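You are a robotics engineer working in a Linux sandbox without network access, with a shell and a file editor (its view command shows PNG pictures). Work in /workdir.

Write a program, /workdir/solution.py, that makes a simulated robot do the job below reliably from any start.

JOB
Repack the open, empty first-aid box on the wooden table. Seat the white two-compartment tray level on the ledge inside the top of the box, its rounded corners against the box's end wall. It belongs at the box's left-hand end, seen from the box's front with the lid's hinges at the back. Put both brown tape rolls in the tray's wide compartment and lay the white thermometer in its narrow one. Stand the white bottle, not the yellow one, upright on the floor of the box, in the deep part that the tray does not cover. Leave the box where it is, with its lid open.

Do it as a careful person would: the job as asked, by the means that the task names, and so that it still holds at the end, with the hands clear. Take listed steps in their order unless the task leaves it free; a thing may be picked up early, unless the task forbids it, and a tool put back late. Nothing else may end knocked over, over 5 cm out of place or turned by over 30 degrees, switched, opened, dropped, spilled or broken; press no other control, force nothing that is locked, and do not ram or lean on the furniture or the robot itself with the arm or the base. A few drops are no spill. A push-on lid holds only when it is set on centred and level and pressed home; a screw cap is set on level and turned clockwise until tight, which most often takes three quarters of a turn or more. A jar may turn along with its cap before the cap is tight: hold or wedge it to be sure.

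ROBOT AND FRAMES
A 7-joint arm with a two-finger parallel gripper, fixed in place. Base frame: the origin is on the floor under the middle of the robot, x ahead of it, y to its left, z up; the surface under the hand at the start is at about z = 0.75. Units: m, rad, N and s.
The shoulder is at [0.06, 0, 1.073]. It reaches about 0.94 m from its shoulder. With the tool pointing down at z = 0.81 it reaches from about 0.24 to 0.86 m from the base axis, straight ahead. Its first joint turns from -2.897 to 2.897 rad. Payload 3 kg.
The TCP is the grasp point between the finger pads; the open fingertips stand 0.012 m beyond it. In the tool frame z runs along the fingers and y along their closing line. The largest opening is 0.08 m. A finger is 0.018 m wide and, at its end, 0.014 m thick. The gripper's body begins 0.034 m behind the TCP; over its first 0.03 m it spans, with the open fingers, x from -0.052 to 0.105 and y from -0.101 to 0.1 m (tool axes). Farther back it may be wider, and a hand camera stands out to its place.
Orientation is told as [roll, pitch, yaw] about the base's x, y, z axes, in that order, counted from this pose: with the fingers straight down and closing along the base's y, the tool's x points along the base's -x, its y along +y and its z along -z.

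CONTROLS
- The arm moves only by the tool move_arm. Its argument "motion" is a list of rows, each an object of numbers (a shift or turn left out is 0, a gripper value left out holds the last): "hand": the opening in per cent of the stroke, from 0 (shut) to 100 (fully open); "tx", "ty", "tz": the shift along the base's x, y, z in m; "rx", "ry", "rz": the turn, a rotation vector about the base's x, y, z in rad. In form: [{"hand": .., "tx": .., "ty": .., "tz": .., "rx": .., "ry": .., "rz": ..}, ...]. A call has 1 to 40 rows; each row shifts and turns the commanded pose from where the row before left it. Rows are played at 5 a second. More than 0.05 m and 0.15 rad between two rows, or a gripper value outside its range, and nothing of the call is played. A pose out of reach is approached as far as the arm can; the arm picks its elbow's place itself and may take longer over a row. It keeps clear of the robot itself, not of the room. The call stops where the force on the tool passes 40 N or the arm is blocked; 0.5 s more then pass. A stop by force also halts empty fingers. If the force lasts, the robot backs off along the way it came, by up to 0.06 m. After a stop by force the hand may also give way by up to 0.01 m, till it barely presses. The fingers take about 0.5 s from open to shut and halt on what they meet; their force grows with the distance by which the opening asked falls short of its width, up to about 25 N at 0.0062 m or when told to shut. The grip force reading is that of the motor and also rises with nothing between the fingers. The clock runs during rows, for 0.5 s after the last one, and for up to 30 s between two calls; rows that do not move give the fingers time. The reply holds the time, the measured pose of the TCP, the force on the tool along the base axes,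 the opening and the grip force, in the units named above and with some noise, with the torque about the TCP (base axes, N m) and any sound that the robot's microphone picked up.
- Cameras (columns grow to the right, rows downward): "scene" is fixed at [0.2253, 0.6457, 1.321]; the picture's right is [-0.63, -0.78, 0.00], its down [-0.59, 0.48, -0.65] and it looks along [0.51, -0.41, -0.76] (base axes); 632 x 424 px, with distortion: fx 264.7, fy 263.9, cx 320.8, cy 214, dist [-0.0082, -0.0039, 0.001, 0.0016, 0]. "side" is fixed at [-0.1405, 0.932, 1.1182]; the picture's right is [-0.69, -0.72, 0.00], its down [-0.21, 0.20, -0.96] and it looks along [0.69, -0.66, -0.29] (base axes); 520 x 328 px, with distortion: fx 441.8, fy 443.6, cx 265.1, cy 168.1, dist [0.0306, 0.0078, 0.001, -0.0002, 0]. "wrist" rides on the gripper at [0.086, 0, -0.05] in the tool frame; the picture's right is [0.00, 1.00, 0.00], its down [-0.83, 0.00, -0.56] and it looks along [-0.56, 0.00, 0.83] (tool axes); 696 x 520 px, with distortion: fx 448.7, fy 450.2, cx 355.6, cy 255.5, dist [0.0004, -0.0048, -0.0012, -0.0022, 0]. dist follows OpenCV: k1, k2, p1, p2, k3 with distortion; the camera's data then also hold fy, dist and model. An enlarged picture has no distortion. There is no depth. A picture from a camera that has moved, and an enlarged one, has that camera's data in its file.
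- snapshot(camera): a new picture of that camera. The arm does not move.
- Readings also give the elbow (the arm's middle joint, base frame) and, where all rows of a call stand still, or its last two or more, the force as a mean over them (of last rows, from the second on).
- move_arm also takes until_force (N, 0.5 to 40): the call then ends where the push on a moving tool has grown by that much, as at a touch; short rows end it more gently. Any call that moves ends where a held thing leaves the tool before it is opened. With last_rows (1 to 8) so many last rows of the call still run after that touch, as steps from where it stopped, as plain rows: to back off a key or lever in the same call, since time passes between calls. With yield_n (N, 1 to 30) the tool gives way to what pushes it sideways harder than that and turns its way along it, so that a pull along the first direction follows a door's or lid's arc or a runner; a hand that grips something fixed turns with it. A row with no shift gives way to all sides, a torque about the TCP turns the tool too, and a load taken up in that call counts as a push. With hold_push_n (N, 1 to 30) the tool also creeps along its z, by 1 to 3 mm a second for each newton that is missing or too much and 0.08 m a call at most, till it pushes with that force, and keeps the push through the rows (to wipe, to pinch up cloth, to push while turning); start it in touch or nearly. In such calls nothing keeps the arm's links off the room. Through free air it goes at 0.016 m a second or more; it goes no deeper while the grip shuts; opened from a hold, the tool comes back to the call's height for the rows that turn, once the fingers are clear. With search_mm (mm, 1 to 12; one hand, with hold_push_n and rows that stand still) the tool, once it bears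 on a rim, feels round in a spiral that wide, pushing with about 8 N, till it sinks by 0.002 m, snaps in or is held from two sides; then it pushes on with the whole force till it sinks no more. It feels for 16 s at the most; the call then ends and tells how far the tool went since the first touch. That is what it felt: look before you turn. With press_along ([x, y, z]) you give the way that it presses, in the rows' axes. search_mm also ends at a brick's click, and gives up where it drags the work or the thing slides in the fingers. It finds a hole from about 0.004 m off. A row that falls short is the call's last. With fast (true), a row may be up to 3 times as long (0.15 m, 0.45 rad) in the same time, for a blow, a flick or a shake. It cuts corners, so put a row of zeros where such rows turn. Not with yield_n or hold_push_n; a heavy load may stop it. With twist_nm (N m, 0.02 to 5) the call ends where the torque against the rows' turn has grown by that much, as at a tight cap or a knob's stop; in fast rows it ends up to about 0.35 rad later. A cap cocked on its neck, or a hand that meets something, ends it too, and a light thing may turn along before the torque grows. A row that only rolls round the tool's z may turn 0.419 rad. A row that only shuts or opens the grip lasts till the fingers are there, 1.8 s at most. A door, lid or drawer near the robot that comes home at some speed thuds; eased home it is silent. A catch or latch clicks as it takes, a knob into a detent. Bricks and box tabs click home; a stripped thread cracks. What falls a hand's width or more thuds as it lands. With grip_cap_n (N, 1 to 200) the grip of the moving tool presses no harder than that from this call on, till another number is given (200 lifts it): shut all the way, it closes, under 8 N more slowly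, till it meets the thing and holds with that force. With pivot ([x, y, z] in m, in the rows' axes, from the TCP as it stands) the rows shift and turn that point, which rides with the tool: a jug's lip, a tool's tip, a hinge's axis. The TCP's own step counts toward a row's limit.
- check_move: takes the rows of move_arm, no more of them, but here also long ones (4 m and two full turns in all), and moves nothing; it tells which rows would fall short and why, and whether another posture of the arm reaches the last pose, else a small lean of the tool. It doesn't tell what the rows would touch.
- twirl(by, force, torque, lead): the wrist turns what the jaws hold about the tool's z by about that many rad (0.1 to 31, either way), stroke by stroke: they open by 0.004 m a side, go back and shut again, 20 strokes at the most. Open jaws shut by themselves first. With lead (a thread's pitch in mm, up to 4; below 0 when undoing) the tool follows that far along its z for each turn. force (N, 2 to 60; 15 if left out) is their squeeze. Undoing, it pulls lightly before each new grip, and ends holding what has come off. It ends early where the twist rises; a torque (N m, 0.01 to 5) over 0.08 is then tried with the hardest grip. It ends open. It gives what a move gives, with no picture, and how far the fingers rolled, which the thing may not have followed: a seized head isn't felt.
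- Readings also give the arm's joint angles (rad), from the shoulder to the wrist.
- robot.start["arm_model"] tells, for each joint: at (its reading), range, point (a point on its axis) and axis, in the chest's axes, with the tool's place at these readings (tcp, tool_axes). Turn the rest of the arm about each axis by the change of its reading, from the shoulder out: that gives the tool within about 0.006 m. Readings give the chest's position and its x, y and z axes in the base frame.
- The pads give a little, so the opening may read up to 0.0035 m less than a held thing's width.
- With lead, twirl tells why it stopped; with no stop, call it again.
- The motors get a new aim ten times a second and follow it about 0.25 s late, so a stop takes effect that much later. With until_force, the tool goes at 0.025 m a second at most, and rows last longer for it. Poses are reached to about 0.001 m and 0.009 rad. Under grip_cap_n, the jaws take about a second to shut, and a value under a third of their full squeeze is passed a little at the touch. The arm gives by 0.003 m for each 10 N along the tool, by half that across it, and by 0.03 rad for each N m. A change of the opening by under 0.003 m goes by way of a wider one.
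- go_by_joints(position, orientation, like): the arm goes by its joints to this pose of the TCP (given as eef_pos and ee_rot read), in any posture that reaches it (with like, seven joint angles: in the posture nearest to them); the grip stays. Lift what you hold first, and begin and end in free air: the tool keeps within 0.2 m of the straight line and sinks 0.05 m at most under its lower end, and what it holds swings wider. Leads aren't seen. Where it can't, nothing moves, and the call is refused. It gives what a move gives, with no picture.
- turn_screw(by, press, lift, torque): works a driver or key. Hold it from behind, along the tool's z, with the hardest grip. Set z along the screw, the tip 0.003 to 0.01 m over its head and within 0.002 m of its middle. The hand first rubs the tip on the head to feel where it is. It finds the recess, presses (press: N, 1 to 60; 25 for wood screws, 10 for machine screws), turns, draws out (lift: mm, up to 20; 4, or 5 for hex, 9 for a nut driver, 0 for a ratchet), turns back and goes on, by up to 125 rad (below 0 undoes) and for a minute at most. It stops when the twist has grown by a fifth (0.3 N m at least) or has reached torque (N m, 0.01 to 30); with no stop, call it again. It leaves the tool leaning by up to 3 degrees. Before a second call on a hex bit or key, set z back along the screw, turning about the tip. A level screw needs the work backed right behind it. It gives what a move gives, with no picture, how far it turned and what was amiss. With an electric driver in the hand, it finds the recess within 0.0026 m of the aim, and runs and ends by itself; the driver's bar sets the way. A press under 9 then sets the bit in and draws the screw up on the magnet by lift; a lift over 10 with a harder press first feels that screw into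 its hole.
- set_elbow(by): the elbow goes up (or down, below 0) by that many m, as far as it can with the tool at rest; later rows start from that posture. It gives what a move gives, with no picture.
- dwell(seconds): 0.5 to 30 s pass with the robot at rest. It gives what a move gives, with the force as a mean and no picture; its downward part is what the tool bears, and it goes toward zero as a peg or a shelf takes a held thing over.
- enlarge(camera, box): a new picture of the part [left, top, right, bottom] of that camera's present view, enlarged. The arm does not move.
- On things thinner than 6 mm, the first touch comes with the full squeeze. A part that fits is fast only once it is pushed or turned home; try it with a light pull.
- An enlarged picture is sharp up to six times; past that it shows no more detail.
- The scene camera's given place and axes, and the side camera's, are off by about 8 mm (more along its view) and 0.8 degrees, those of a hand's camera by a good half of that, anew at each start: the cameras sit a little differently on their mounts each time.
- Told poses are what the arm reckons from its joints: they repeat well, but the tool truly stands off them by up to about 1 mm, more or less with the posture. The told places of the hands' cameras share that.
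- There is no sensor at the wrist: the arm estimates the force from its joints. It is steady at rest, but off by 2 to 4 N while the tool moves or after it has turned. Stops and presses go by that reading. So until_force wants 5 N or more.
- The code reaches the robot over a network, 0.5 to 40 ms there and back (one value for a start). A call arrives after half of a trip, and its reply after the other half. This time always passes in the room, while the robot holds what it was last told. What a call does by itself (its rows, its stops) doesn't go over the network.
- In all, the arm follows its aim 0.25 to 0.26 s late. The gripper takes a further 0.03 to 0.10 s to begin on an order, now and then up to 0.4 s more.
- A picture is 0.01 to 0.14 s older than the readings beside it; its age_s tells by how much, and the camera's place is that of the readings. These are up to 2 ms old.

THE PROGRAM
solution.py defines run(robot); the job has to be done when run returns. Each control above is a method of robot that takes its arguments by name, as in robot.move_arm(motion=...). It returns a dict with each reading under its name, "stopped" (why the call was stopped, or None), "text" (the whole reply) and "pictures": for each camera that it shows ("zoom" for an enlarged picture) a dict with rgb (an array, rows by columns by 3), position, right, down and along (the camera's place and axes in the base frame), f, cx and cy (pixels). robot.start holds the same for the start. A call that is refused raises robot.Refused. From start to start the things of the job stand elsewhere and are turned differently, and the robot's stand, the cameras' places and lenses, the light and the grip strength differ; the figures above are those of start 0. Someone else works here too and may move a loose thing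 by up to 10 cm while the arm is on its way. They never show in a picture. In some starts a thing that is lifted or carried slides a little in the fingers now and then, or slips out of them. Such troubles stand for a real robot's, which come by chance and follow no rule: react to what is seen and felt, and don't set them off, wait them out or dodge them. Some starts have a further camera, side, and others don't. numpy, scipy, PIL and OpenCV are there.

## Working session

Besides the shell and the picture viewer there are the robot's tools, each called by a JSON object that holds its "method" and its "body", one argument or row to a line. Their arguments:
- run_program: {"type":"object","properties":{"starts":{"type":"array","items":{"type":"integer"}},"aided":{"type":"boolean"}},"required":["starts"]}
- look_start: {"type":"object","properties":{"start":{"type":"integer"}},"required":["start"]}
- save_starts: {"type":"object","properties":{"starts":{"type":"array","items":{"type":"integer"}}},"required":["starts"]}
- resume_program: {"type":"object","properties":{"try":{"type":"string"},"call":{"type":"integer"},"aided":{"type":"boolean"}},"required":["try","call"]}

Start 0 reads:
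t: 0.0
eef_pos: [0.408, 0.2604, 1.0525]
ee_rot: [0.0, 0.0, 0.0]
contact_force: [0.0, 0.0, 0.0]
wrist_torque: [0.0, 0.0, 0.0]
grip_width: 0.0799
gripper_force: 0.0
joint angles: [0.632, -0.319, 0.01, 2.464, 0.003, 0.995, 0.641]
elbow: [0.0429, -0.0109, 1.399]
chest position: [0.0001, -0.0001, 1.0729]
chest axes: [[1.0, -0.0002, 0.0], [0.0002, 1.0, 0.0], [0.0, 0.0, 1.0]]
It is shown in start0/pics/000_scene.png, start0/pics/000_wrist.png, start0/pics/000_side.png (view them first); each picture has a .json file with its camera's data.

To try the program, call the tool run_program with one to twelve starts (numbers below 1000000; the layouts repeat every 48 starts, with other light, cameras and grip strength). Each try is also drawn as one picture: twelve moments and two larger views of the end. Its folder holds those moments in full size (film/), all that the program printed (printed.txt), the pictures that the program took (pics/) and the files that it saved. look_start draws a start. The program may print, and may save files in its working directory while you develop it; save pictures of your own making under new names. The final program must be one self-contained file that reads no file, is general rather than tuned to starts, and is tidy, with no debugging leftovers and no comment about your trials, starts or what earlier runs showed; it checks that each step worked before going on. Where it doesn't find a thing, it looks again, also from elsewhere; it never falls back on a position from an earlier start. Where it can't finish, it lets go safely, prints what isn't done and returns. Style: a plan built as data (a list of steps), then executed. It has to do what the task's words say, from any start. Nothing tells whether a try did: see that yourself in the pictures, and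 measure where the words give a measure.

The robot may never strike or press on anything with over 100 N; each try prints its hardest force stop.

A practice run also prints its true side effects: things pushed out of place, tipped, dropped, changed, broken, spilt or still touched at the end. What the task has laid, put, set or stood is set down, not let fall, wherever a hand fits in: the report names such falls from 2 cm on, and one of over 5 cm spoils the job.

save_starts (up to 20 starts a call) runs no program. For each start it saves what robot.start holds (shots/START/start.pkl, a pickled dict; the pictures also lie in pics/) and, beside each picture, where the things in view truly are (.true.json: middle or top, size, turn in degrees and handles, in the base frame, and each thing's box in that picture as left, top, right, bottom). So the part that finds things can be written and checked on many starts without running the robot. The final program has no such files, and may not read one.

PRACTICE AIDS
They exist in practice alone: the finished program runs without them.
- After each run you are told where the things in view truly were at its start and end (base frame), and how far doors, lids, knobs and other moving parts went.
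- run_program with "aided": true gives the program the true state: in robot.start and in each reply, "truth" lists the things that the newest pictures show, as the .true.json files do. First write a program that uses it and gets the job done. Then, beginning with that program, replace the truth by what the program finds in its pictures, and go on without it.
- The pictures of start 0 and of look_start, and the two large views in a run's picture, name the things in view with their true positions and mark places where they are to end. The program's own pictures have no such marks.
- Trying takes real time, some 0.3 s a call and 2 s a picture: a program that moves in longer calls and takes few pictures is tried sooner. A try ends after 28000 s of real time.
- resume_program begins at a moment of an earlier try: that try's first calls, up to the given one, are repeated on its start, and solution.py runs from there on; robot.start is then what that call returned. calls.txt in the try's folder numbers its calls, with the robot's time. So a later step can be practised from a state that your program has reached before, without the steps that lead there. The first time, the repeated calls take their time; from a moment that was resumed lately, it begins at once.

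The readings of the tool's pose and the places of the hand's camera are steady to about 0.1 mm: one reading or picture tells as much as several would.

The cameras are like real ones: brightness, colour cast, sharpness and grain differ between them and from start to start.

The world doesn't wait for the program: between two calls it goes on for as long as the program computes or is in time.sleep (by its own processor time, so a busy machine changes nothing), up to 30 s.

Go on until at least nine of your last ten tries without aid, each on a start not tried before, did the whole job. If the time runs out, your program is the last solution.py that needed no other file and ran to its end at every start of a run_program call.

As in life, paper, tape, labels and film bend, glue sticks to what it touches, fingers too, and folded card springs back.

```bash
cd /workdir; ls -laR . | head -50; for f in start0/pics/*.json; do echo $f; cat $f; echo; done; nproc; free -g; python3 -c "import numpy, scipy, cv2, PIL, sys; print(sys.version, numpy.__version__, scipy.__version__, cv2.__version__)"; pip list 2>/dev/null
```

```text
.:
total 16
drwxr-xr-x  4 agent agent 4096 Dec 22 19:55 .
drwxr-xr-x 22 root  root  4096 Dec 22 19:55 ..
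drwxr-xr-x  2 agent agent 4096 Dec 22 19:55 pics
drwxr-xr-x  3 agent agent 4096 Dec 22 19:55 start0

./pics:
total 8
drwxr-xr-x 2 agent agent 4096 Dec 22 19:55 .
drwxr-xr-x 4 agent agent 4096 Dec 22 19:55 ..

./start0:
total 12
drwxr-xr-x 3 agent agent 4096 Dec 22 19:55 .
drwxr-xr-x 4 agent agent 4096 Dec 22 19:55 ..
drwxr-xr-x 2 agent agent 4096 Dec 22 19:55 pics

./start0/pics:
total 1048
drwxr-xr-x 2 agent agent   4096 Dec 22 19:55 .
drwxr-xr-x 3 agent agent   4096 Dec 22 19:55 ..
-rw-r--r-- 1 agent agent    274 Jan  1  1970 000_scene.json
-rw-r--r-- 1 agent agent 396454 Jan  1  1970 000_scene.png
-rw-r--r-- 1 agent agent    275 Jan  1  1970 000_side.json
-rw-r--r-- 1 agent agent 248945 Jan  1  1970 000_side.png
-rw-r--r-- 1 agent agent    276 Jan  1  1970 000_wrist.json
-rw-r--r-- 1 agent agent 402368 Jan  1  1970 000_wrist.png
start0/pics/000_scene.json
{"position": [0.2253, 0.6457, 1.321], "right": [-0.6264, -0.7795, 0.0], "down": [-0.5926, 0.4761, -0.6498], "along": [0.5065, -0.407, -0.7601], "f": 264.7, "cx": 320.8, "cy": 214.0, "fy": 263.9, "dist": [-0.0082, -0.0039, 0.001, 0.0016, 0], "model": "radial", "age_s": 0.02}
start0/pics/000_side.json
{"position": [-0.1405, 0.932, 1.1182], "right": [-0.6913, -0.7226, 0.0], "down": [-0.2079, 0.1989, -0.9577], "along": [0.6921, -0.662, -0.2877], "f": 441.8, "cx": 265.1, "cy": 168.1, "fy": 443.6, "dist": [0.0306, 0.0078, 0.001, -0.0002, 0], "model": "radial", "age_s": 0.041}
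start0/pics/000_wrist.json
{"position": [0.3223, 0.2605, 1.1037], "right": [0.0001, 1.0, -0.0003], "down": [0.8262, 0.0001, 0.5634], "along": [0.5634, -0.0004, -0.8262], "f": 448.7, "cx": 355.6, "cy": 255.5, "fy": 450.2, "dist": [0.0004, -0.0048, -0.0012, -0.0022, 0], "model": "radial", "age_s": 0.022}
2
               total        used        free      shared  buff/cache   available
Mem:               3           0           3           0           0           3
Swap:              0           0           0
3.13.15 (main, Aug  5 2026, 12:25:43) [GCC 15.3.0] 2.3.5 1.16.1 4.12.0
```

View /workdir/start0/pics/000_scene.png

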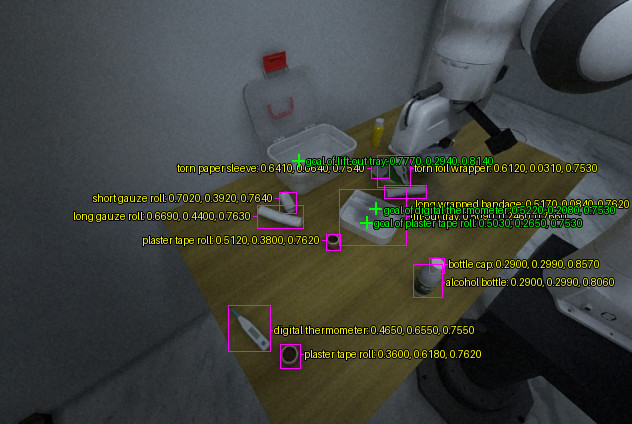

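View /workdir/start0/pics/000_wrist.png

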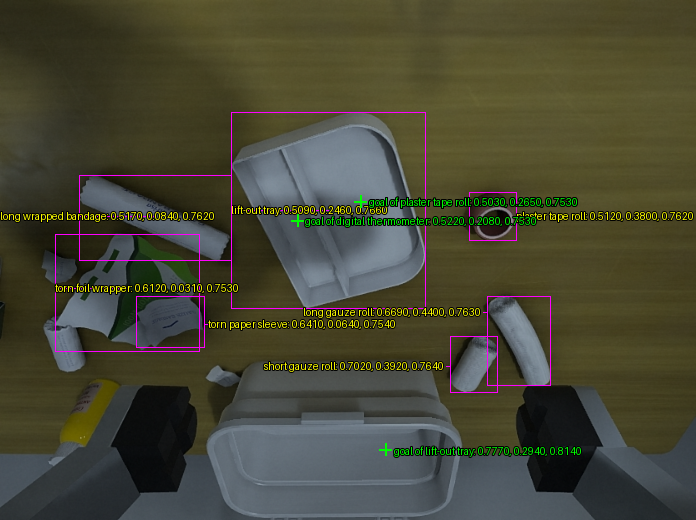

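View /workdir/start0/pics/000_side.png

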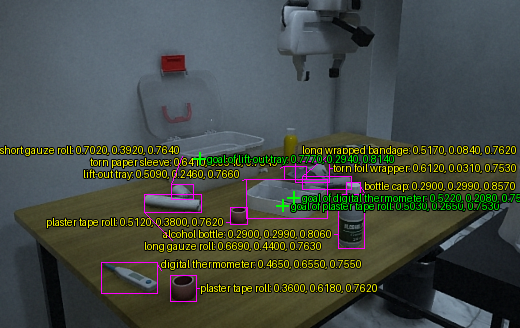

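{"method": "save_starts", "body": {
  "starts": [0,1,2,3,4,5,6,7,8,9,10,11,12,13,14,15,16,17,18,19]
}}

```text
shots/0: start.pkl, pics/000_scene.true.json, pics/000_wrist.true.json, pics/000_side.true.json
shots/1: start.pkl, pics/000_scene.true.json, pics/000_wrist.true.json, pics/000_side.true.json
shots/2: start.pkl, pics/000_scene.true.json, pics/000_wrist.true.json, pics/000_side.true.json
shots/3: start.pkl, pics/000_scene.true.json, pics/000_wrist.true.json, pics/000_side.true.json
shots/4: start.pkl, pics/000_scene.true.json, pics/000_wrist.true.json, pics/000_side.true.json
shots/5: start.pkl, pics/000_scene.true.json, pics/000_wrist.true.json, pics/000_side.true.json
shots/6: start.pkl, pics/000_scene.true.json, pics/000_wrist.true.json, pics/000_side.true.json
shots/7: start.pkl, pics/000_scene.true.json, pics/000_wrist.true.json, pics/000_side.true.json
shots/8: start.pkl, pics/000_scene.true.json, pics/000_wrist.true.json, pics/000_side.true.json
shots/9: start.pkl, pics/000_scene.true.json, pics/000_wrist.true.json, pics/000_side.true.json
shots/10: start.pkl, pics/000_scene.true.json, pics/000_wrist.true.json, pics/000_side.true.json
shots/11: start.pkl, pics/000_scene.true.json, pics/000_wrist.true.json, pics/000_side.true.json
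shots/12: start.pkl, pics/000_scene.true.json, pics/000_wrist.true.json, pics/000_side.true.json
shots/13: start.pkl, pics/000_scene.true.json, pics/000_wrist.true.json, pics/000_side.true.json
shots/14: start.pkl, pics/000_scene.true.json, pics/000_wrist.true.json, pics/000_side.true.json
shots/15: start.pkl, pics/000_scene.true.json, pics/000_wrist.true.json, pics/000_side.true.json
shots/16: start.pkl, pics/000_scene.true.json, pics/000_wrist.true.json, pics/000_side.true.json
shots/17: start.pkl, pics/000_scene.true.json, pics/000_wrist.true.json, pics/000_side.true.json
shots/18: start.pkl, pics/000_scene.true.json, pics/000_wrist.true.json, pics/000_side.true.json
shots/19: start.pkl, pics/000_scene.true.json, pics/000_wrist.true.json, pics/000_side.true.json
```

```bash
cd /workdir; ls -R shots/0; for f in shots/0/pics/*.true.json; do echo $f; cat $f; echo; done; python3 -c "
import pickle
s=pickle.load(open('shots/0/start.pkl','rb'))
for k,v in s.items():
    if k=='pictures':
        for c,p in v.items(): print(c,{a:(b if a!='rgb' else b.shape) for a,b in p.items()})
    else: print(k,':',v)
"
```

```text
shots/0:
pics
start.pkl

shots/0/pics:
000_scene.json
000_scene.png
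000_scene.true.json
000_side.json
000_side.png
000_side.true.json
000_wrist.json
000_wrist.png
000_wrist.true.json
shots/0/pics/000_scene.true.json
{"time_s": 0.0, "things": [{"name": "lift-out tray", "centre": [0.509, 0.246, 0.766], "size": [0.126, 0.156, 0.033], "yaw": -72.0, "tilt": 0, "foot_top_z": [0.75, 0.783], "box": [339, 189, 406, 245]}, {"name": "first-aid box ledge", "top": [0.777, 0.294, 0.814], "size": [0.13, 0.16], "yaw": -89.0}, {"name": "plaster tape roll", "centre": [0.512, 0.38, 0.762], "size": [0.036, 0.036, 0.025], "yaw": -105.0, "tilt": 0, "foot_top_z": [0.75, 0.775], "box": [326, 234, 340, 250]}, {"name": "wide tray well", "top": [0.503, 0.265, 0.753], "size": [0.07, 0.136], "yaw": -72.0}, {"name": "plaster tape roll", "centre": [0.36, 0.618, 0.762], "size": [0.036, 0.036, 0.025], "yaw": -140.0, "tilt": 0, "foot_top_z": [0.75, 0.775], "box": [280, 344, 300, 368]}, {"name": "digital thermometer", "centre": [0.465, 0.655, 0.755], "size": [0.129, 0.02, 0.011], "yaw": 10.0, "tilt": 0, "foot_top_z": [0.75, 0.761], "box": [228, 305, 270, 351]}, {"name": "narrow tray well", "top": [0.522, 0.208, 0.753], "size": [0.038, 0.144], "yaw": -72.0}, {"name": "alcohol bottle", "centre": [0.29, 0.299, 0.806], "size": [0.043, 0.042, 0.113], "yaw": -104.0, "tilt": 0, "foot_top_z": [0.75, 0.863], "box": [413, 264, 442, 297]}, {"name": "bottle cap", "centre": [0.29, 0.299, 0.857], "size": [0.026, 0.026, 0.018], "yaw": -104.0, "tilt": 0, "foot_top_z": [0.848, 0.866], "box": [429, 258, 444, 273]}, {"name": "long wrapped bandage", "centre": [0.517, 0.084, 0.762], "corners": [[0.557, 0.13, 0.765], [0.535, 0.143, 0.76], [0.476, 0.038, 0.76], [0.498, 0.026, 0.76]], "top_z": 0.775, "box": [384, 185, 426, 198]}, {"name": "torn paper sleeve", "centre": [0.641, 0.064, 0.754], "corners":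 [[0.674, 0.042, 0.765], [0.654, 0.098, 0.76], [0.612, 0.088, 0.754], [0.63, 0.032, 0.759]], "top_z": 0.766, "own_corners": [[0.612, 0.088, 0.754], [0.63, 0.032, 0.759], [0.674, 0.042, 0.765], [0.654, 0.098, 0.76]], "lies_open": 1.0, "box": [371, 161, 389, 178]}, {"name": "long gauze roll", "centre": [0.669, 0.44, 0.763], "corners": [[0.731, 0.459, 0.767], [0.714, 0.481, 0.764], [0.611, 0.422, 0.764], [0.622, 0.397, 0.758]], "top_z": 0.776, "box": [257, 205, 303, 228]}, {"name": "torn foil wrapper", "centre": [0.612, 0.031, 0.753], "corners": [[0.684, 0.022, 0.759], [0.592, 0.101, 0.75], [0.531, 0.041, 0.762], [0.636, -0.049, 0.77]], "top_z": 0.77, "own_corners": [[0.592, 0.101, 0.75], [0.531, 0.041, 0.762], [0.636, -0.049, 0.77], [0.684, 0.022, 0.759]], "lies_open": 1.0, "box": [377, 155, 410, 187]}, {"name": "short gauze roll", "centre": [0.702, 0.392, 0.764], "corners": [[0.736, 0.399, 0.761], [0.676, 0.412, 0.764], [0.669, 0.386, 0.766], [0.728, 0.37, 0.761]], "top_z": 0.777, "box": [279, 192, 296, 213]}]}
shots/0/pics/000_side.true.json
{"time_s": 0.0, "things": [{"name": "lift-out tray", "centre": [0.509, 0.246, 0.766], "size": [0.126, 0.156, 0.033], "yaw": -72.0, "tilt": 0, "foot_top_z": [0.75, 0.783], "box": [246, 179, 327, 218]}, {"name": "first-aid box ledge", "top": [0.777, 0.294, 0.814], "size": [0.13, 0.16], "yaw": -89.0}, {"name": "plaster tape roll", "centre": [0.512, 0.38, 0.762], "size": [0.036, 0.036, 0.025], "yaw": -105.0, "tilt": 0, "foot_top_z": [0.75, 0.775], "box": [230, 207, 247, 224]}, {"name": "wide tray well", "top": [0.503, 0.265, 0.753], "size": [0.07, 0.136], "yaw": -72.0}, {"name": "plaster tape roll", "centre": [0.36, 0.618, 0.762], "size": [0.036, 0.036, 0.025], "yaw": -140.0, "tilt": 0, "foot_top_z": [0.75, 0.775], "box": [170, 275, 196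, 301]}, {"name": "digital thermometer", "centre": [0.465, 0.655, 0.755], "size": [0.129, 0.02, 0.011], "yaw": 10.0, "tilt": 0, "foot_top_z": [0.75, 0.761], "box": [101, 262, 157, 293]}, {"name": "narrow tray well", "top": [0.522, 0.208, 0.753], "size": [0.038, 0.144], "yaw": -72.0}, {"name": "alcohol bottle", "centre": [0.29, 0.299, 0.806], "size": [0.043, 0.042, 0.113], "yaw": -104.0, "tilt": 0, "foot_top_z": [0.75, 0.863], "box": [338, 194, 364, 248]}, {"name": "bottle cap", "centre": [0.29, 0.299, 0.857], "size": [0.026, 0.026, 0.018], "yaw": -104.0, "tilt": 0, "foot_top_z": [0.848, 0.866], "box": [346, 182, 360, 196]}, {"name": "long wrapped bandage", "centre": [0.517, 0.084, 0.762], "corners": [[0.557, 0.13, 0.765], [0.535, 0.143, 0.76], [0.476, 0.038, 0.76], [0.498, 0.026, 0.76]], "top_z": 0.775, "box": [302, 176, 351, 189]}, {"name": "torn paper sleeve", "centre": [0.641, 0.064, 0.754], "corners": [[0.674, 0.042, 0.765], [0.654, 0.098, 0.76], [0.612, 0.088, 0.754], [0.63, 0.032, 0.759]], "top_z": 0.766, "own_corners": [[0.612, 0.088, 0.754], [0.63, 0.032, 0.759], [0.674, 0.042, 0.765], [0.654, 0.098, 0.76]], "lies_open": 1.0, "box": [284, 166, 306, 179]}, {"name": "long gauze roll", "centre": [0.669, 0.44, 0.763], "corners": [[0.731, 0.459, 0.767], [0.714, 0.481, 0.764], [0.611, 0.422, 0.764], [0.622, 0.397, 0.758]], "top_z": 0.776, "box": [144, 194, 201, 212]}, {"name": "torn foil wrapper", "centre": [0.612, 0.031, 0.753], "corners": [[0.684, 0.022, 0.759], [0.592, 0.101, 0.75], [0.531, 0.041, 0.762], [0.636, -0.049, 0.77]], "top_z": 0.77, "own_corners": [[0.592, 0.101, 0.75], [0.531, 0.041, 0.762], [0.636, -0.049, 0.77], [0.684, 0.022, 0.759]], "lies_open": 1.0, "box": [295, 161, 329, 182]}, {"name": "short gauze roll", "centre": [0.702, 0.392, 0.764], "corners":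 [[0.736, 0.399, 0.761], [0.676, 0.412, 0.764], [0.669, 0.386, 0.766], [0.728, 0.37, 0.761]], "top_z": 0.777, "box": [171, 184, 193, 199]}]}
shots/0/pics/000_wrist.true.json
{"time_s": 0.0, "things": [{"name": "lift-out tray", "centre": [0.509, 0.246, 0.766], "size": [0.126, 0.156, 0.033], "yaw": -72.0, "tilt": 0, "foot_top_z": [0.75, 0.783], "box": [231, 112, 425, 308]}, {"name": "first-aid box ledge", "top": [0.777, 0.294, 0.814], "size": [0.13, 0.16], "yaw": -89.0}, {"name": "plaster tape roll", "centre": [0.512, 0.38, 0.762], "size": [0.036, 0.036, 0.025], "yaw": -105.0, "tilt": 0, "foot_top_z": [0.75, 0.775], "box": [469, 192, 516, 240]}, {"name": "wide tray well", "top": [0.503, 0.265, 0.753], "size": [0.07, 0.136], "yaw": -72.0}, {"name": "plaster tape roll", "centre": [0.36, 0.618, 0.762], "size": [0.036, 0.036, 0.025], "yaw": -140.0, "tilt": 0, "foot_top_z": [0.75, 0.775]}, {"name": "digital thermometer", "centre": [0.465, 0.655, 0.755], "size": [0.129, 0.02, 0.011], "yaw": 10.0, "tilt": 0, "foot_top_z": [0.75, 0.761]}, {"name": "narrow tray well", "top": [0.522, 0.208, 0.753], "size": [0.038, 0.144], "yaw": -72.0}, {"name": "alcohol bottle", "centre": [0.29, 0.299, 0.806], "size": [0.043, 0.042, 0.113], "yaw": -104.0, "tilt": 0, "foot_top_z": [0.75, 0.863]}, {"name": "bottle cap", "centre": [0.29, 0.299, 0.857], "size": [0.026, 0.026, 0.018], "yaw": -104.0, "tilt": 0, "foot_top_z": [0.848, 0.866]}, {"name": "long wrapped bandage", "centre": [0.517, 0.084, 0.762], "corners": [[0.557, 0.13, 0.765], [0.535, 0.143, 0.76], [0.476, 0.038, 0.76], [0.498, 0.026, 0.76]], "top_z": 0.775, "box": [79, 175, 231, 260]}, {"name": "torn paper sleeve", "centre": [0.641, 0.064, 0.754], "corners": [[0.674, 0.042, 0.765], [0.654, 0.098, 0.76], [0.612, 0.088, 0.754], [0.63, 0.032,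 0.759]], "top_z": 0.766, "own_corners": [[0.612, 0.088, 0.754], [0.63, 0.032, 0.759], [0.674, 0.042, 0.765], [0.654, 0.098, 0.76]], "lies_open": 1.0, "box": [136, 296, 204, 347]}, {"name": "long gauze roll", "centre": [0.669, 0.44, 0.763], "corners": [[0.731, 0.459, 0.767], [0.714, 0.481, 0.764], [0.611, 0.422, 0.764], [0.622, 0.397, 0.758]], "top_z": 0.776, "box": [487, 296, 550, 385]}, {"name": "torn foil wrapper", "centre": [0.612, 0.031, 0.753], "corners": [[0.684, 0.022, 0.759], [0.592, 0.101, 0.75], [0.531, 0.041, 0.762], [0.636, -0.049, 0.77]], "top_z": 0.77, "own_corners": [[0.592, 0.101, 0.75], [0.531, 0.041, 0.762], [0.636, -0.049, 0.77], [0.684, 0.022, 0.759]], "lies_open": 1.0, "box": [55, 234, 199, 351]}, {"name": "short gauze roll", "centre": [0.702, 0.392, 0.764], "corners": [[0.736, 0.399, 0.761], [0.676, 0.412, 0.764], [0.669, 0.386, 0.766], [0.728, 0.37, 0.761]], "top_z": 0.777, "box": [450, 336, 497, 392]}]}
stopped : None
text : t: 0.0
eef_pos: [0.408, 0.2604, 1.0525]
ee_rot: [0.0, 0.0, 0.0]
contact_force: [0.0, 0.0, 0.0]
wrist_torque: [0.0, 0.0, 0.0]
grip_width: 0.0799
gripper_force: 0.0
joint angles: [0.632, -0.319, 0.01, 2.464, 0.003, 0.995, 0.641]
elbow: [0.0429, -0.0109, 1.399]
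chest position: [0.0001, -0.0001, 1.0729]
chest axes: [[1.0, -0.0002, 0.0], [0.0002, 1.0, 0.0], [0.0, 0.0, 1.0]]
t : 0.0
eef_pos : [0.408, 0.2604, 1.0525]
ee_rot : [0.0, 0.0, 0.0]
contact_force : [0.0, 0.0, 0.0]
wrist_torque : [0.0, 0.0, 0.0]
grip_width : 0.0799
gripper_force : 0.0
joint angles : [0.632, -0.319, 0.01, 2.464, 0.003, 0.995, 0.641]
elbow : [0.0429, -0.0109, 1.399]
chest position : [0.0001, -0.0001, 1.0729]
chest axes : [[1.0, -0.0002, 0.0], [0.0002, 1.0, 0.0], [0.0, 0.0, 1.0]]
scene {'position': array([0.2253, 0.6457, 1.321 ]), 'right': array([-0.6264, -0.7795,  0.    ]), 'down': array([-0.5926,  0.4761, -0.6498]), 'along': array([ 0.5065, -0.407 , -0.7601]), 'f': 264.7, 'cx': 320.8, 'cy': 214.0, 'fy': 263.9, 'dist': array([-0.0082, -0.0039,  0.001 ,  0.0016,  0.    ]), 'model': 'radial', 'age_s': 0.02, 'rgb': (424, 632, 3)}
wrist {'position': array([0.3223, 0.2605, 1.1037]), 'right': array([ 1.e-04,  1.e+00, -3.e-04]), 'down': array([8.262e-01, 1.000e-04, 5.634e-01]), 'along': array([ 5.634e-01, -4.000e-04, -8.262e-01]), 'f': 448.7, 'cx': 355.6, 'cy': 255.5, 'fy': 450.2, 'dist': array([ 0.0004, -0.0048, -0.0012, -0.0022,  0.    ]), 'model': 'radial', 'age_s': 0.022, 'rgb': (520, 696, 3)}
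side {'position': array([-0.1405,  0.932 ,  1.1182]), 'right': array([-0.6913, -0.7226,  0.    ]), 'down': array([-0.2079,  0.1989, -0.9577]), 'along': array([ 0.6921, -0.662 , -0.2877]), 'f': 441.8, 'cx': 265.1, 'cy': 168.1, 'fy': 443.6, 'dist': array([ 0.0306,  0.0078,  0.001 , -0.0002,  0.    ]), 'model': 'radial', 'age_s': 0.041, 'rgb': (328, 520, 3)}
arm_model : {'at': [0.63111, -0.31852, 0.011, 2.4644, 0.00367, 0.99519, 0.63984], 'range': [[-2.86234, 2.86234], [-1.72788, 1.72788], [-2.86234, 2.86234], [0.10472, 3.03687], [-2.86234, 2.86234], [-0.57596, 3.12414], [-3.64774, 2.07694]], 'point': [[0.06, 0.0, 0.0], [0.06, 0.0, 0.0], [-0.0199, -0.0584, 0.3001], [0.0428, -0.0114, 0.3259], [0.3372, 0.2079, 0.1863], [0.3372, 0.2079, 0.1863], [0.4079, 0.2604, 0.0794]], 'axis': [[0.0, 0.0, 1.0], [-0.5901, 0.8073, 0.0], [-0.2529, -0.1848, 0.9497], [-0.5985, 0.8012, -0.0034], [0.6734, 0.5007, -0.5438], [-0.5968, 0.8024, -0.0003], [0.0006, 0.0001, -1.0]], 'slides': [False, False, False, False, False, False, False], 'tcp': [0.4079, 0.2604, -0.0206], 'tool_axes': [[-1.0, 0.0002, -0.0006], [0.0002, 1.0, 0.0001], [0.0006, 0.0001, -1.0]]}
```

{"method": "save_starts", "body": {
  "starts": [20,21,22,23,24,25,26,27,28,29,30,31,32,33,34,35]
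}}

```text
shots/20: start.pkl, pics/000_scene.true.json, pics/000_wrist.true.json, pics/000_side.true.json
shots/21: start.pkl, pics/000_scene.true.json, pics/000_wrist.true.json, pics/000_side.true.json
shots/22: start.pkl, pics/000_scene.true.json, pics/000_wrist.true.json, pics/000_side.true.json
shots/23: start.pkl, pics/000_scene.true.json, pics/000_wrist.true.json, pics/000_side.true.json
shots/24: start.pkl, pics/000_scene.true.json, pics/000_wrist.true.json, pics/000_side.true.json
shots/25: start.pkl, pics/000_scene.true.json, pics/000_wrist.true.json, pics/000_side.true.json
shots/26: start.pkl, pics/000_scene.true.json, pics/000_wrist.true.json, pics/000_side.true.json
shots/27: start.pkl, pics/000_scene.true.json, pics/000_wrist.true.json, pics/000_side.true.json
shots/28: start.pkl, pics/000_scene.true.json, pics/000_wrist.true.json, pics/000_side.true.json
shots/29: start.pkl, pics/000_scene.true.json, pics/000_wrist.true.json, pics/000_side.true.json
shots/30: start.pkl, pics/000_scene.true.json, pics/000_wrist.true.json, pics/000_side.true.json
shots/31: start.pkl, pics/000_scene.true.json, pics/000_wrist.true.json, pics/000_side.true.json
shots/32: start.pkl, pics/000_scene.true.json, pics/000_wrist.true.json, pics/000_side.true.json
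shots/33: start.pkl, pics/000_scene.true.json, pics/000_wrist.true.json, pics/000_side.true.json
shots/34: start.pkl, pics/000_scene.true.json, pics/000_wrist.true.json, pics/000_side.true.json
shots/35: start.pkl, pics/000_scene.true.json, pics/000_wrist.true.json, pics/000_side.true.json
```

```bash
cd /workdir; mkdir -p dev view; cat > dev/summ.py <<'E'
import pickle,json,glob,numpy as np,sys
for n in range(48):
    try: s=pickle.load(open(f'shots/{n}/start.pkl','rb'))
    except: continue
    t=json.load(open(f'shots/{n}/pics/000_scene.true.json'))['things']
    print('==',n,s['eef_pos'],s['ee_rot'],list(s['pictures']),[ (p['rgb'].shape[:2],p['f']) for p in s['pictures'].values()], s['pictures']['scene']['position'], s['chest position'])
    o=[]
    for th in t:
        if 'corners' in th or 'well' in th['name'] or 'cap' in th['name']: continue
        o.append(f"{th['name'][:12]} {th.get('centre',th.get('top'))} {th['size']} {th['yaw']} {th.get('tilt','')}")
    print('   '+'\n   '.join(o))
E
python3 dev/summ.py
```

```text
== 0 [0.408, 0.2604, 1.0525] [0.0, 0.0, 0.0] ['scene', 'wrist', 'side'] [((424, 632), 264.7), ((520, 696), 448.7), ((328, 520), 441.8)] [0.2253 0.6457 1.321 ] [0.0001, -0.0001, 1.0729]
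   lift-out tra [0.509, 0.246, 0.766] [0.126, 0.156, 0.033] -72.0 0
   first-aid bo [0.777, 0.294, 0.814] [0.13, 0.16] -89.0 
   plaster tape [0.512, 0.38, 0.762] [0.036, 0.036, 0.025] -105.0 0
   plaster tape [0.36, 0.618, 0.762] [0.036, 0.036, 0.025] -140.0 0
   digital ther [0.465, 0.655, 0.755] [0.129, 0.02, 0.011] 10.0 0
   alcohol bott [0.29, 0.299, 0.806] [0.043, 0.042, 0.113] -104.0 0
== 1 [0.3587, 0.1317, 1.0943] [-0.002, 0.002, 0.0] ['scene', 'wrist', 'side'] [((424, 632), 264.5), ((520, 696), 448.7), ((328, 520), 427.5)] [ 0.2276 -0.4937  1.4855] [0.0, 0.0001, 1.073]
   lift-out tra [0.523, 0.245, 0.766] [0.126, 0.156, 0.033] -44.0 0
   first-aid bo [0.777, 0.294, 0.814] [0.13, 0.16] -89.0 
   plaster tape [0.499, 0.427, 0.762] [0.036, 0.036, 0.025] 34.0 0
   plaster tape [0.36, 0.623, 0.762] [0.036, 0.036, 0.025] -75.0 0
   digital ther [0.312, 0.412, 0.755] [0.129, 0.02, 0.011] -79.0 0
   alcohol bott [0.231, 0.319, 0.806] [0.043, 0.042, 0.113] 126.0 0
== 2 [0.5548, -0.0609, 1.0973] [0.0, 0.0, 0.0] ['scene', 'wrist', 'side'] [((424, 632), 243.1), ((520, 696), 448.7), ((328, 520), 394.5)] [0.4022 0.4958 1.4797] [-0.0, -0.0001, 1.073]Traceback (most recent call last):
  File "/workdir/dev/summ.py", line 10, in <module>
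    o.append(f"{th['name'][:12]} {th.get('centre',th.get('top'))} {th['size']} {th['yaw']} {th.get('tilt','')}")
                                                                   ~~^^^^^^^^
KeyError: 'size'
```

```bash
cd /workdir; cat > dev/summ.py <<'E'
import pickle,json,glob,numpy as np,sys
names=set()
for n in range(48):
    try: s=pickle.load(open(f'shots/{n}/start.pkl','rb'))
    except: continue
    t=json.load(open(f'shots/{n}/pics/000_scene.true.json'))['things']
    print('==',n,s['eef_pos'],s['ee_rot'][2],len(s['pictures']), s['pictures']['scene']['position'].round(2),s['pictures']['wrist']['f'])
    o=[]
    for th in t:
        names.add((th['name'],tuple(th.get('size',[]))))
        if 'corners' in th or 'well' in th['name'] or 'cap' in th['name']: continue
        o.append(f"{th['name'][:5]} {th.get('centre',th.get('top'))} {th.get('yaw')} {th.get('tilt') or ''}")
    print('   '+'|'.join(o))
for n in sorted(names): print(n)
E
python3 dev/summ.py
```

```text
== 0 [0.408, 0.2604, 1.0525] 0.0 3 [0.23 0.65 1.32] 448.7
   lift- [0.509, 0.246, 0.766] -72.0 |first [0.777, 0.294, 0.814] -89.0 |plast [0.512, 0.38, 0.762] -105.0 |plast [0.36, 0.618, 0.762] -140.0 |digit [0.465, 0.655, 0.755] 10.0 |alcoh [0.29, 0.299, 0.806] -104.0 
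== 1 [0.3587, 0.1317, 1.0943] 0.0 3 [ 0.23 -0.49  1.49] 448.7
   lift- [0.523, 0.245, 0.766] -44.0 |first [0.777, 0.294, 0.814] -89.0 |plast [0.499, 0.427, 0.762] 34.0 |plast [0.36, 0.623, 0.762] -75.0 |digit [0.312, 0.412, 0.755] -79.0 |alcoh [0.231, 0.319, 0.806] 126.0 
== 2 [0.5548, -0.0609, 1.0973] 0.0 3 [0.4  0.5  1.48] 448.7
   lift- [0.574, 0.249, 0.766] 58.0 |first [0.777, 0.294, 0.814] -89.0 |plast [0.531, 0.438, 0.762] -147.0 |plast [0.301, 0.602, 0.762] -2.0 |digit [0.385, 0.531, 0.755] 99.0 |alcoh [0.307, 0.484, 0.806] 114.0 |clear [0.56, -0.148, 0.778] None |carto [0.649, -0.12, 0.771] None |clear [0.559, -0.148, 0.761] -118.0 
== 3 [0.3603, 0.3855, 1.1284] 0.0 3 [0.41 0.65 1.48] 448.7
   lift- [0.569, 0.208, 0.766] 81.0 |first [0.777, 0.244, 0.814] -89.0 |plast [0.607, 0.485, 0.762] -46.0 |plast [0.326, 0.406, 0.762] 68.0 |digit [0.341, 0.505, 0.755] -176.0 |alcoh [0.415, 0.431, 0.806] -28.0 |therm [0.394, 0.508, 0.762] None 
== 4 [0.3589, 0.4291, 1.037] 0.0 3 [ 0.22 -0.49  1.33] 448.7
   lift- [0.611, 0.206, 0.766] 74.0 |first [0.827, 0.244, 0.814] -89.0 |plast [0.524, 0.567, 0.762] 81.0 |plast [0.457, 0.417, 0.762] 81.0 |digit [0.344, 0.604, 0.755] -115.0 |alcoh [0.359, 0.306, 0.806] 165.0 |therm [0.367, 0.652, 0.762] None 
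== 5 [0.4188, -0.0694, 1.0294] 0.0 3 [0.06 0.65 1.32] 448.7
   lift- [0.515, 0.394, 0.766] -172.0 |first [0.777, 0.294, 0.814] -89.0 |plast [0.472, 0.626, 0.762] 17.0 |plast [0.444, 0.169, 0.762] 16.0 |digit [0.341, 0.362, 0.755] -118.0 |alcoh [0.251, 0.4, 0.806] -43.0 |clear [0.56, -0.148, 0.778] None |clear [0.559, -0.148, 0.761] -118.0 |cough [0.615, -0.184, 0.771] -28.0 90
== 6 [0.1796, 0.4106, 1.0558] -0.002 3 [0.4  0.65 1.48] 448.7
   lift- [0.58, 0.286, 0.766] -99.0 |first [0.827, 0.294, 0.814] -89.0 |plast [0.622, 0.529, 0.762] 178.0 |plast [0.309, 0.31, 0.762] 31.0 |digit [0.426, 0.582, 0.755] -58.0 |alcoh [0.374, 0.475, 0.806] -27.0 |therm [0.398, 0.627, 0.762] None 
== 7 [0.508, -0.0556, 1.0552] 0.0 3 [0.23 0.5  1.32] 448.7
   lift- [0.54, 0.27, 0.766] -90.0 |first [0.777, 0.294, 0.814] -89.0 |plast [0.556, 0.4, 0.762] 23.0 |plast [0.317, 0.455, 0.762] -6.0 |digit [0.425, 0.481, 0.755] 59.0 |alcoh [0.42, 0.153, 0.806] -143.0 |clear [0.559, -0.148, 0.778] None |clear [0.559, -0.148, 0.761] -118.0 |carto [0.649, -0.121, 0.771] None 
== 8 [0.4799, 0.0669, 1.0635] 0.0 3 [0.22 0.64 1.32] 448.7
   lift- [0.575, 0.327, 0.766] 0.0 |first [0.777, 0.344, 0.814] -89.0 |plast [0.47, 0.684, 0.762] -56.0 |plast [0.425, 0.46, 0.762] 73.0 |digit [0.392, 0.554, 0.755] -127.0 |alcoh [0.36, 0.247, 0.806] 99.0 |clear [0.559, -0.098, 0.778] None 
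== 9 [0.4307, 0.2454, 1.0937] 0.0 3 [ 0.22 -0.49  1.49] 448.7
   lift- [0.559, 0.284, 0.766] -117.0 |first [0.777, 0.294, 0.814] -89.0 |plast [0.624, 0.527, 0.762] 56.0 |plast [0.396, 0.479, 0.762] 22.0 |digit [0.327, 0.643, 0.755] 101.0 |alcoh [0.38, 0.072, 0.806] 96.0 
== 10 [0.5216, 0.0656, 1.1145] 0.002 3 [ 0.05 -0.49  1.48] 448.7
   lift- [0.557, 0.248, 0.766] -43.0 |first [0.777, 0.294, 0.814] -89.0 |plast [0.47, 0.566, 0.762] -51.0 |plast [0.288, 0.183, 0.762] 65.0 |digit [0.239, 0.464, 0.755] -52.0 |alcoh [0.278, 0.292, 0.806] 1.0 |clear [0.56, -0.148, 0.778] None 
== 11 [0.1299, 0.3594, 1.0617] 0.0 3 [0.4  0.65 1.32] 448.7
   lift- [0.539, 0.359, 0.766] 90.0 |first [0.777, 0.344, 0.814] -89.0 |plast [0.578, 0.508, 0.762] 152.0 |plast [0.355, 0.281, 0.762] 105.0 |digit [0.455, 0.561, 0.755] 40.0 |alcoh [0.412, 0.117, 0.806] -89.0 |therm [0.414, 0.526, 0.762] None 
== 12 [0.346, 0.1812, 1.1233] -0.002 3 [ 0.06 -0.64  1.49] 448.7
   lift- [0.52, 0.256, 0.766] 111.0 |first [0.777, 0.294, 0.814] -89.0 |plast [0.548, 0.588, 0.762] -41.0 |plast [0.447, 0.538, 0.762] 164.0 |digit [0.337, 0.619, 0.755] -118.0 |alcoh [0.287, 0.417, 0.806] 35.0 
== 13 [0.3593, 0.4298, 1.0406] 0.0 3 [ 0.4  -0.49  1.32] 448.7
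   lift- [0.57, 0.359, 0.766] -160.0 |first [0.695, 0.545, 0.814] -44.0 |plast [0.185, 0.584, 0.762] -74.0 |plast [0.385, 0.354, 0.762] -1.0 |digit [0.161, 0.475, 0.755] 102.0 |alcoh [0.434, 0.048, 0.806] -107.0 
== 14 [0.3145, 0.3689, 1.1036] -0.002 3 [ 0.22 -0.64  1.48] 448.7
   lift- [0.532, 0.236, 0.766] -15.0 |first [0.827, 0.244, 0.814] -89.0 |plast [0.542, 0.601, 0.762] -101.0 |plast [0.286, 0.32, 0.762] 26.0 |digit [0.405, 0.584, 0.755] 81.0 |alcoh [0.459, 0.419, 0.806] 151.0 |therm [0.396, 0.532, 0.762] None 
== 15 [0.3917, 0.1501, 1.1057] 0.0 3 [0.05 0.49 1.32] 448.7
   lift- [0.48, 0.205, 0.766] -75.0 |first [0.777, 0.244, 0.814] -89.0 |plast [0.577, 0.447, 0.762] 155.0 |plast [0.261, 0.336, 0.762] 19.0 |digit [0.426, 0.466, 0.755] 159.0 |alcoh [0.25, 0.205, 0.806] -77.0 
== 16 [0.2093, 0.3984, 1.0452] 0.002 3 [0.22 0.65 1.32] 448.7
   lift- [0.5, 0.421, 0.766] -87.0 |first [0.624, 0.616, 0.814] -44.0 |plast [0.387, 0.582, 0.762] 40.0 |plast [0.073, 0.372, 0.762] 129.0 |digit [0.149, 0.608, 0.755] 144.0 |alcoh [0.45, 0.118, 0.806] 177.0 |therm [0.192, 0.577, 0.762] None 
== 17 [0.4475, -0.0846, 1.1052] -0.002 3 [0.23 0.64 1.48] 448.7
   lift- [0.6, 0.2, 0.766] -92.0 |first [0.827, 0.244, 0.814] -89.0 |plast [0.669, 0.497, 0.762] -40.0 |plast [0.326, 0.284, 0.762] -35.0 |digit [0.386, 0.404, 0.755] -77.0 |alcoh [0.359, 0.089, 0.806] 132.0 |clear [0.609, -0.198, 0.778] None |clear [0.609, -0.198, 0.761] -118.0 
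== 18 [0.3519, 0.3338, 1.0556] 0.0 3 [ 0.4  -0.49  1.48] 448.7
   lift- [0.595, 0.264, 0.766] -88.0 |first [0.827, 0.244, 0.814] -89.0 |plast [0.512, 0.626, 0.762] 28.0 |plast [0.444, 0.185, 0.762] 137.0 |digit [0.397, 0.528, 0.755] 6.0 |alcoh [0.367, 0.309, 0.806] -159.0 |therm [0.344, 0.522, 0.762] None 
== 19 [0.4276, -0.0277, 1.0612] -0.002 3 [0.06 0.5  1.32] 448.7
   lift- [0.614, 0.307, 0.766] -24.0 |first [0.827, 0.344, 0.814] -89.0 |plast [0.612, 0.654, 0.762] -50.0 |plast [0.358, 0.475, 0.762] 11.0 |digit [0.345, 0.674, 0.755] 157.0 |alcoh [0.349, 0.545, 0.806] 66.0 |clear [0.61, -0.098, 0.778] None |clear [0.609, -0.098, 0.761] -118.0 |cough [0.665, -0.134, 0.771] -28.0 90
== 20 [0.3714, 0.4187, 1.0679] 0.002 3 [ 0.4  -0.49  1.32] 448.7
   lift- [0.531, 0.544, 0.766] -48.0 |first [0.303, 0.695, 0.814] 46.0 |plast [0.254, 0.399, 0.762] -22.0 |plast [0.612, 0.204, 0.762] 157.0 |digit [0.389, 0.201, 0.755] -68.0 |alcoh [0.719, 0.434, 0.806] 88.0 |therm [0.369, 0.25, 0.762] None |first [0.34, 0.736, 0.802] 46.0 
== 21 [0.3713, -0.3126, 1.0846] 0.0 3 [ 0.22 -0.5   1.32] 448.7
   lift- [0.286, -0.556, 0.766] 2.0 |first [0.344, -0.777, 0.814] -179.0 |plast [0.538, -0.452, 0.762] 57.0 |plast [0.403, -0.223, 0.762] -16.0 |digit [0.474, -0.342, 0.755] 0.0 |alcoh [0.213, -0.224, 0.806] -163.0 |therm [0.421, -0.342, 0.762] None 
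== 22 [0.3948, 0.38, 1.0831] -0.002 3 [ 0.23 -0.64  1.32] 448.7
   lift- [0.585, 0.213, 0.766] -21.0 |first [0.777, 0.244, 0.814] -89.0 |plast [0.516, 0.546, 0.762] -37.0 |plast [0.408, 0.543, 0.762] 3.0 |digit [0.274, 0.351, 0.755] 125.0 |alcoh [0.312, 0.464, 0.806] 43.0 
== 23 [0.3775, -0.2663, 1.0389] 0.0 3 [0.22 0.64 1.32] 448.7
   lift- [0.298, -0.529, 0.766] -39.0 |plast [0.505, -0.664, 0.762] 0.0 |plast [0.323, -0.312, 0.762] 131.0 |digit [0.628, -0.396, 0.755] -176.0 |alcoh [0.404, -0.274, 0.806] -162.0 |therm [0.682, -0.393, 0.762] None 
== 24 [0.2922, 0.4774, 1.1272] 0.0 3 [ 0.23 -0.64  1.48] 448.7
   lift- [0.524, 0.302, 0.766] -156.0 |first [0.777, 0.344, 0.814] -89.0 |plast [0.491, 0.73, 0.762] -145.0 |plast [0.209, 0.371, 0.762] 1.0 |digit [0.391, 0.528, 0.755] -85.0 |alcoh [0.321, 0.292, 0.806] -150.0 |therm [0.386, 0.582, 0.762] None 
== 25 [0.1893, 0.4999, 1.1115] 0.0 3 [ 0.4  -0.49  1.48] 448.7
   lift- [0.459, 0.61, 0.766] 173.0 |first [0.233, 0.765, 0.814] 46.0 |plast [0.198, 0.269, 0.762] 100.0 |plast [0.573, 0.339, 0.762] 88.0 |digit [0.282, 0.319, 0.755] 96.0 |alcoh [0.714, 0.484, 0.806] 150.0 |red l [0.151, 0.921, 1.047] None |therm [0.288, 0.265, 0.762] None |first [0.27, 0.807, 0.802] 46.0 |first [0.163, 0.91, 0.932] None 
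== 26 [0.1299, 0.3829, 1.0809] -0.002 3 [0.22 0.65 1.48] 448.7
   lift- [0.437, 0.601, 0.766] -36.0 |first [0.233, 0.765, 0.814] 46.0 |plast [0.234, 0.326, 0.762] -69.0 |plast [0.556, 0.448, 0.762] -15.0 |digit [0.415, 0.28, 0.755] 134.0 |alcoh [0.528, 0.332, 0.806] 113.0 
== 27 [0.0915, -0.5303, 1.0862] 0.0 3 [ 0.4  -0.65  1.48] 448.7
   lift- [0.246, -0.515, 0.766] 59.0 |first [0.294, -0.777, 0.814] -179.0 |plast [0.382, -0.526, 0.762] -116.0 |plast [0.418, -0.272, 0.762] 174.0 |digit [0.637, -0.408, 0.755] 68.0 |alcoh [0.257, -0.259, 0.806] -84.0 
== 28 [0.3827, -0.1009, 1.0431] 0.0 3 [0.4  0.5  1.48] 448.7
   lift- [0.45, 0.195, 0.766] 122.0 |first [0.777, 0.244, 0.814] -89.0 |plast [0.586, 0.488, 0.762] 38.0 |plast [0.271, 0.455, 0.762] -155.0 |digit [0.359, 0.575, 0.755] -109.0 |alcoh [0.384, 0.051, 0.806] 62.0 |clear [0.559, -0.198, 0.778] None |clear [0.559, -0.198, 0.761] -118.0 
== 29 [0.1618, 0.4997, 1.1026] 0.0 3 [ 0.4  -0.64  1.48] 448.7
   lift- [0.513, 0.203, 0.766] 4.0 |first [0.777, 0.244, 0.814] -89.0 |plast [0.55, 0.384, 0.762] 165.0 |plast [0.264, 0.353, 0.762] -16.0 |digit [0.462, 0.612, 0.755] -21.0 |alcoh [0.38, 0.314, 0.806] -99.0 |therm [0.412, 0.631, 0.762] None 
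== 30 [0.3227, 0.4023, 1.1158] 0.0 3 [0.22 0.64 1.32] 448.7
   lift- [0.607, 0.264, 0.766] -180.0 |first [0.777, 0.294, 0.814] -89.0 |plast [0.466, 0.272, 0.762] -150.0 |plast [0.437, 0.34, 0.762] 171.0 |digit [0.295, 0.464, 0.755] 35.0 |alcoh [0.364, 0.245, 0.806] 25.0 |therm [0.252, 0.433, 0.762] None 
== 31 [0.3635, 0.3767, 1.0781] -0.002 3 [ 0.22 -0.64  1.32] 448.7
   lift- [0.56, 0.228, 0.766] -80.0 |first [0.777, 0.244, 0.814] -89.0 |plast [0.556, 0.61, 0.762] -152.0 |plast [0.234, 0.293, 0.762] 90.0 |digit [0.417, 0.594, 0.755] -11.0 |alcoh [0.421, 0.296, 0.806] 178.0 |therm [0.364, 0.604, 0.762] None 
== 32 [0.3907, 0.1269, 1.1172] 0.0 3 [0.06 0.65 1.32] 448.7
   lift- [0.584, 0.296, 0.766] 13.0 |first [0.827, 0.344, 0.814] -89.0 |plast [0.618, 0.649, 0.762] -104.0 |plast [0.466, 0.367, 0.762] -3.0 |digit [0.425, 0.66, 0.755] -94.0 |alcoh [0.363, 0.372, 0.806] -116.0 
== 33 [0.4915, 0.1716, 1.0418] 0.0 3 [ 0.05 -0.64  1.48] 448.7
   lift- [0.631, 0.211, 0.766] -10.0 |first [0.827, 0.244, 0.814] -89.0 |plast [0.64, 0.46, 0.762] -40.0 |plast [0.346, 0.341, 0.762] 60.0 |digit [0.281, 0.428, 0.755] 76.0 |alcoh [0.433, 0.059, 0.806] 140.0 |first [0.83, 0.189, 0.802] -89.0 
== 34 [0.4453, 0.0174, 1.0735] 0.0 3 [0.22 0.65 1.48] 448.7
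   lift- [0.54, 0.287, 0.766] -39.0 |first [0.777, 0.294, 0.814] -89.0 |plast [0.673, 0.524, 0.762] 167.0 |plast [0.277, 0.183, 0.762] -54.0 |digit [0.354, 0.517, 0.755] -69.0 |alcoh [0.269, 0.357, 0.806] -55.0 |clear [0.56, -0.148, 0.778] None |clear [0.559, -0.148, 0.761] -118.0 
== 35 [0.3508, 0.4364, 1.0906] 0.0 3 [ 0.4  -0.64  1.48] 448.7
   lift- [0.616, 0.337, 0.766] 8.0 |first [0.827, 0.344, 0.814] -89.0 |plast [0.593, 0.648, 0.762] 125.0 |plast [0.349, 0.314, 0.762] -85.0 |digit [0.479, 0.531, 0.755] -173.0 |alcoh [0.308, 0.247, 0.806] -24.0 |therm [0.532, 0.537, 0.762] None 
('alcohol bottle', (0.043, 0.042, 0.113))
('alcohol swab sachet', ())
('bottle cap', (0.026, 0.026, 0.018))
('bottle cap', (0.029, 0.028, 0.018))
('carton flap', ())
('clear case lid', ())
('clear plastic case', (0.121, 0.062, 0.023))
('cough syrup carton', (0.058, 0.042, 0.142))
('digital thermometer', (0.129, 0.02, 0.011))
('first-aid box', (0.256, 0.19, 0.105))
('first-aid box ledge', (0.13, 0.16))
('first-aid box lid', ())
('first-aid box well', (0.1, 0.132))
('iodine swab sachet', ())
('lift-out tray', (0.126, 0.156, 0.033))
('long gauze roll', ())
('long wrapped bandage', ())
('narrow tray well', (0.038, 0.144))
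('paper scrap', ())
('plaster tape roll', (0.036, 0.036, 0.025))
('red latch', ())
('short gauze roll', ())
('short wrapped bandage', ())
('thermometer button', ())
('torn foil wrapper', ())
('torn paper sleeve', ())
('wide tray well', (0.07, 0.136))
```

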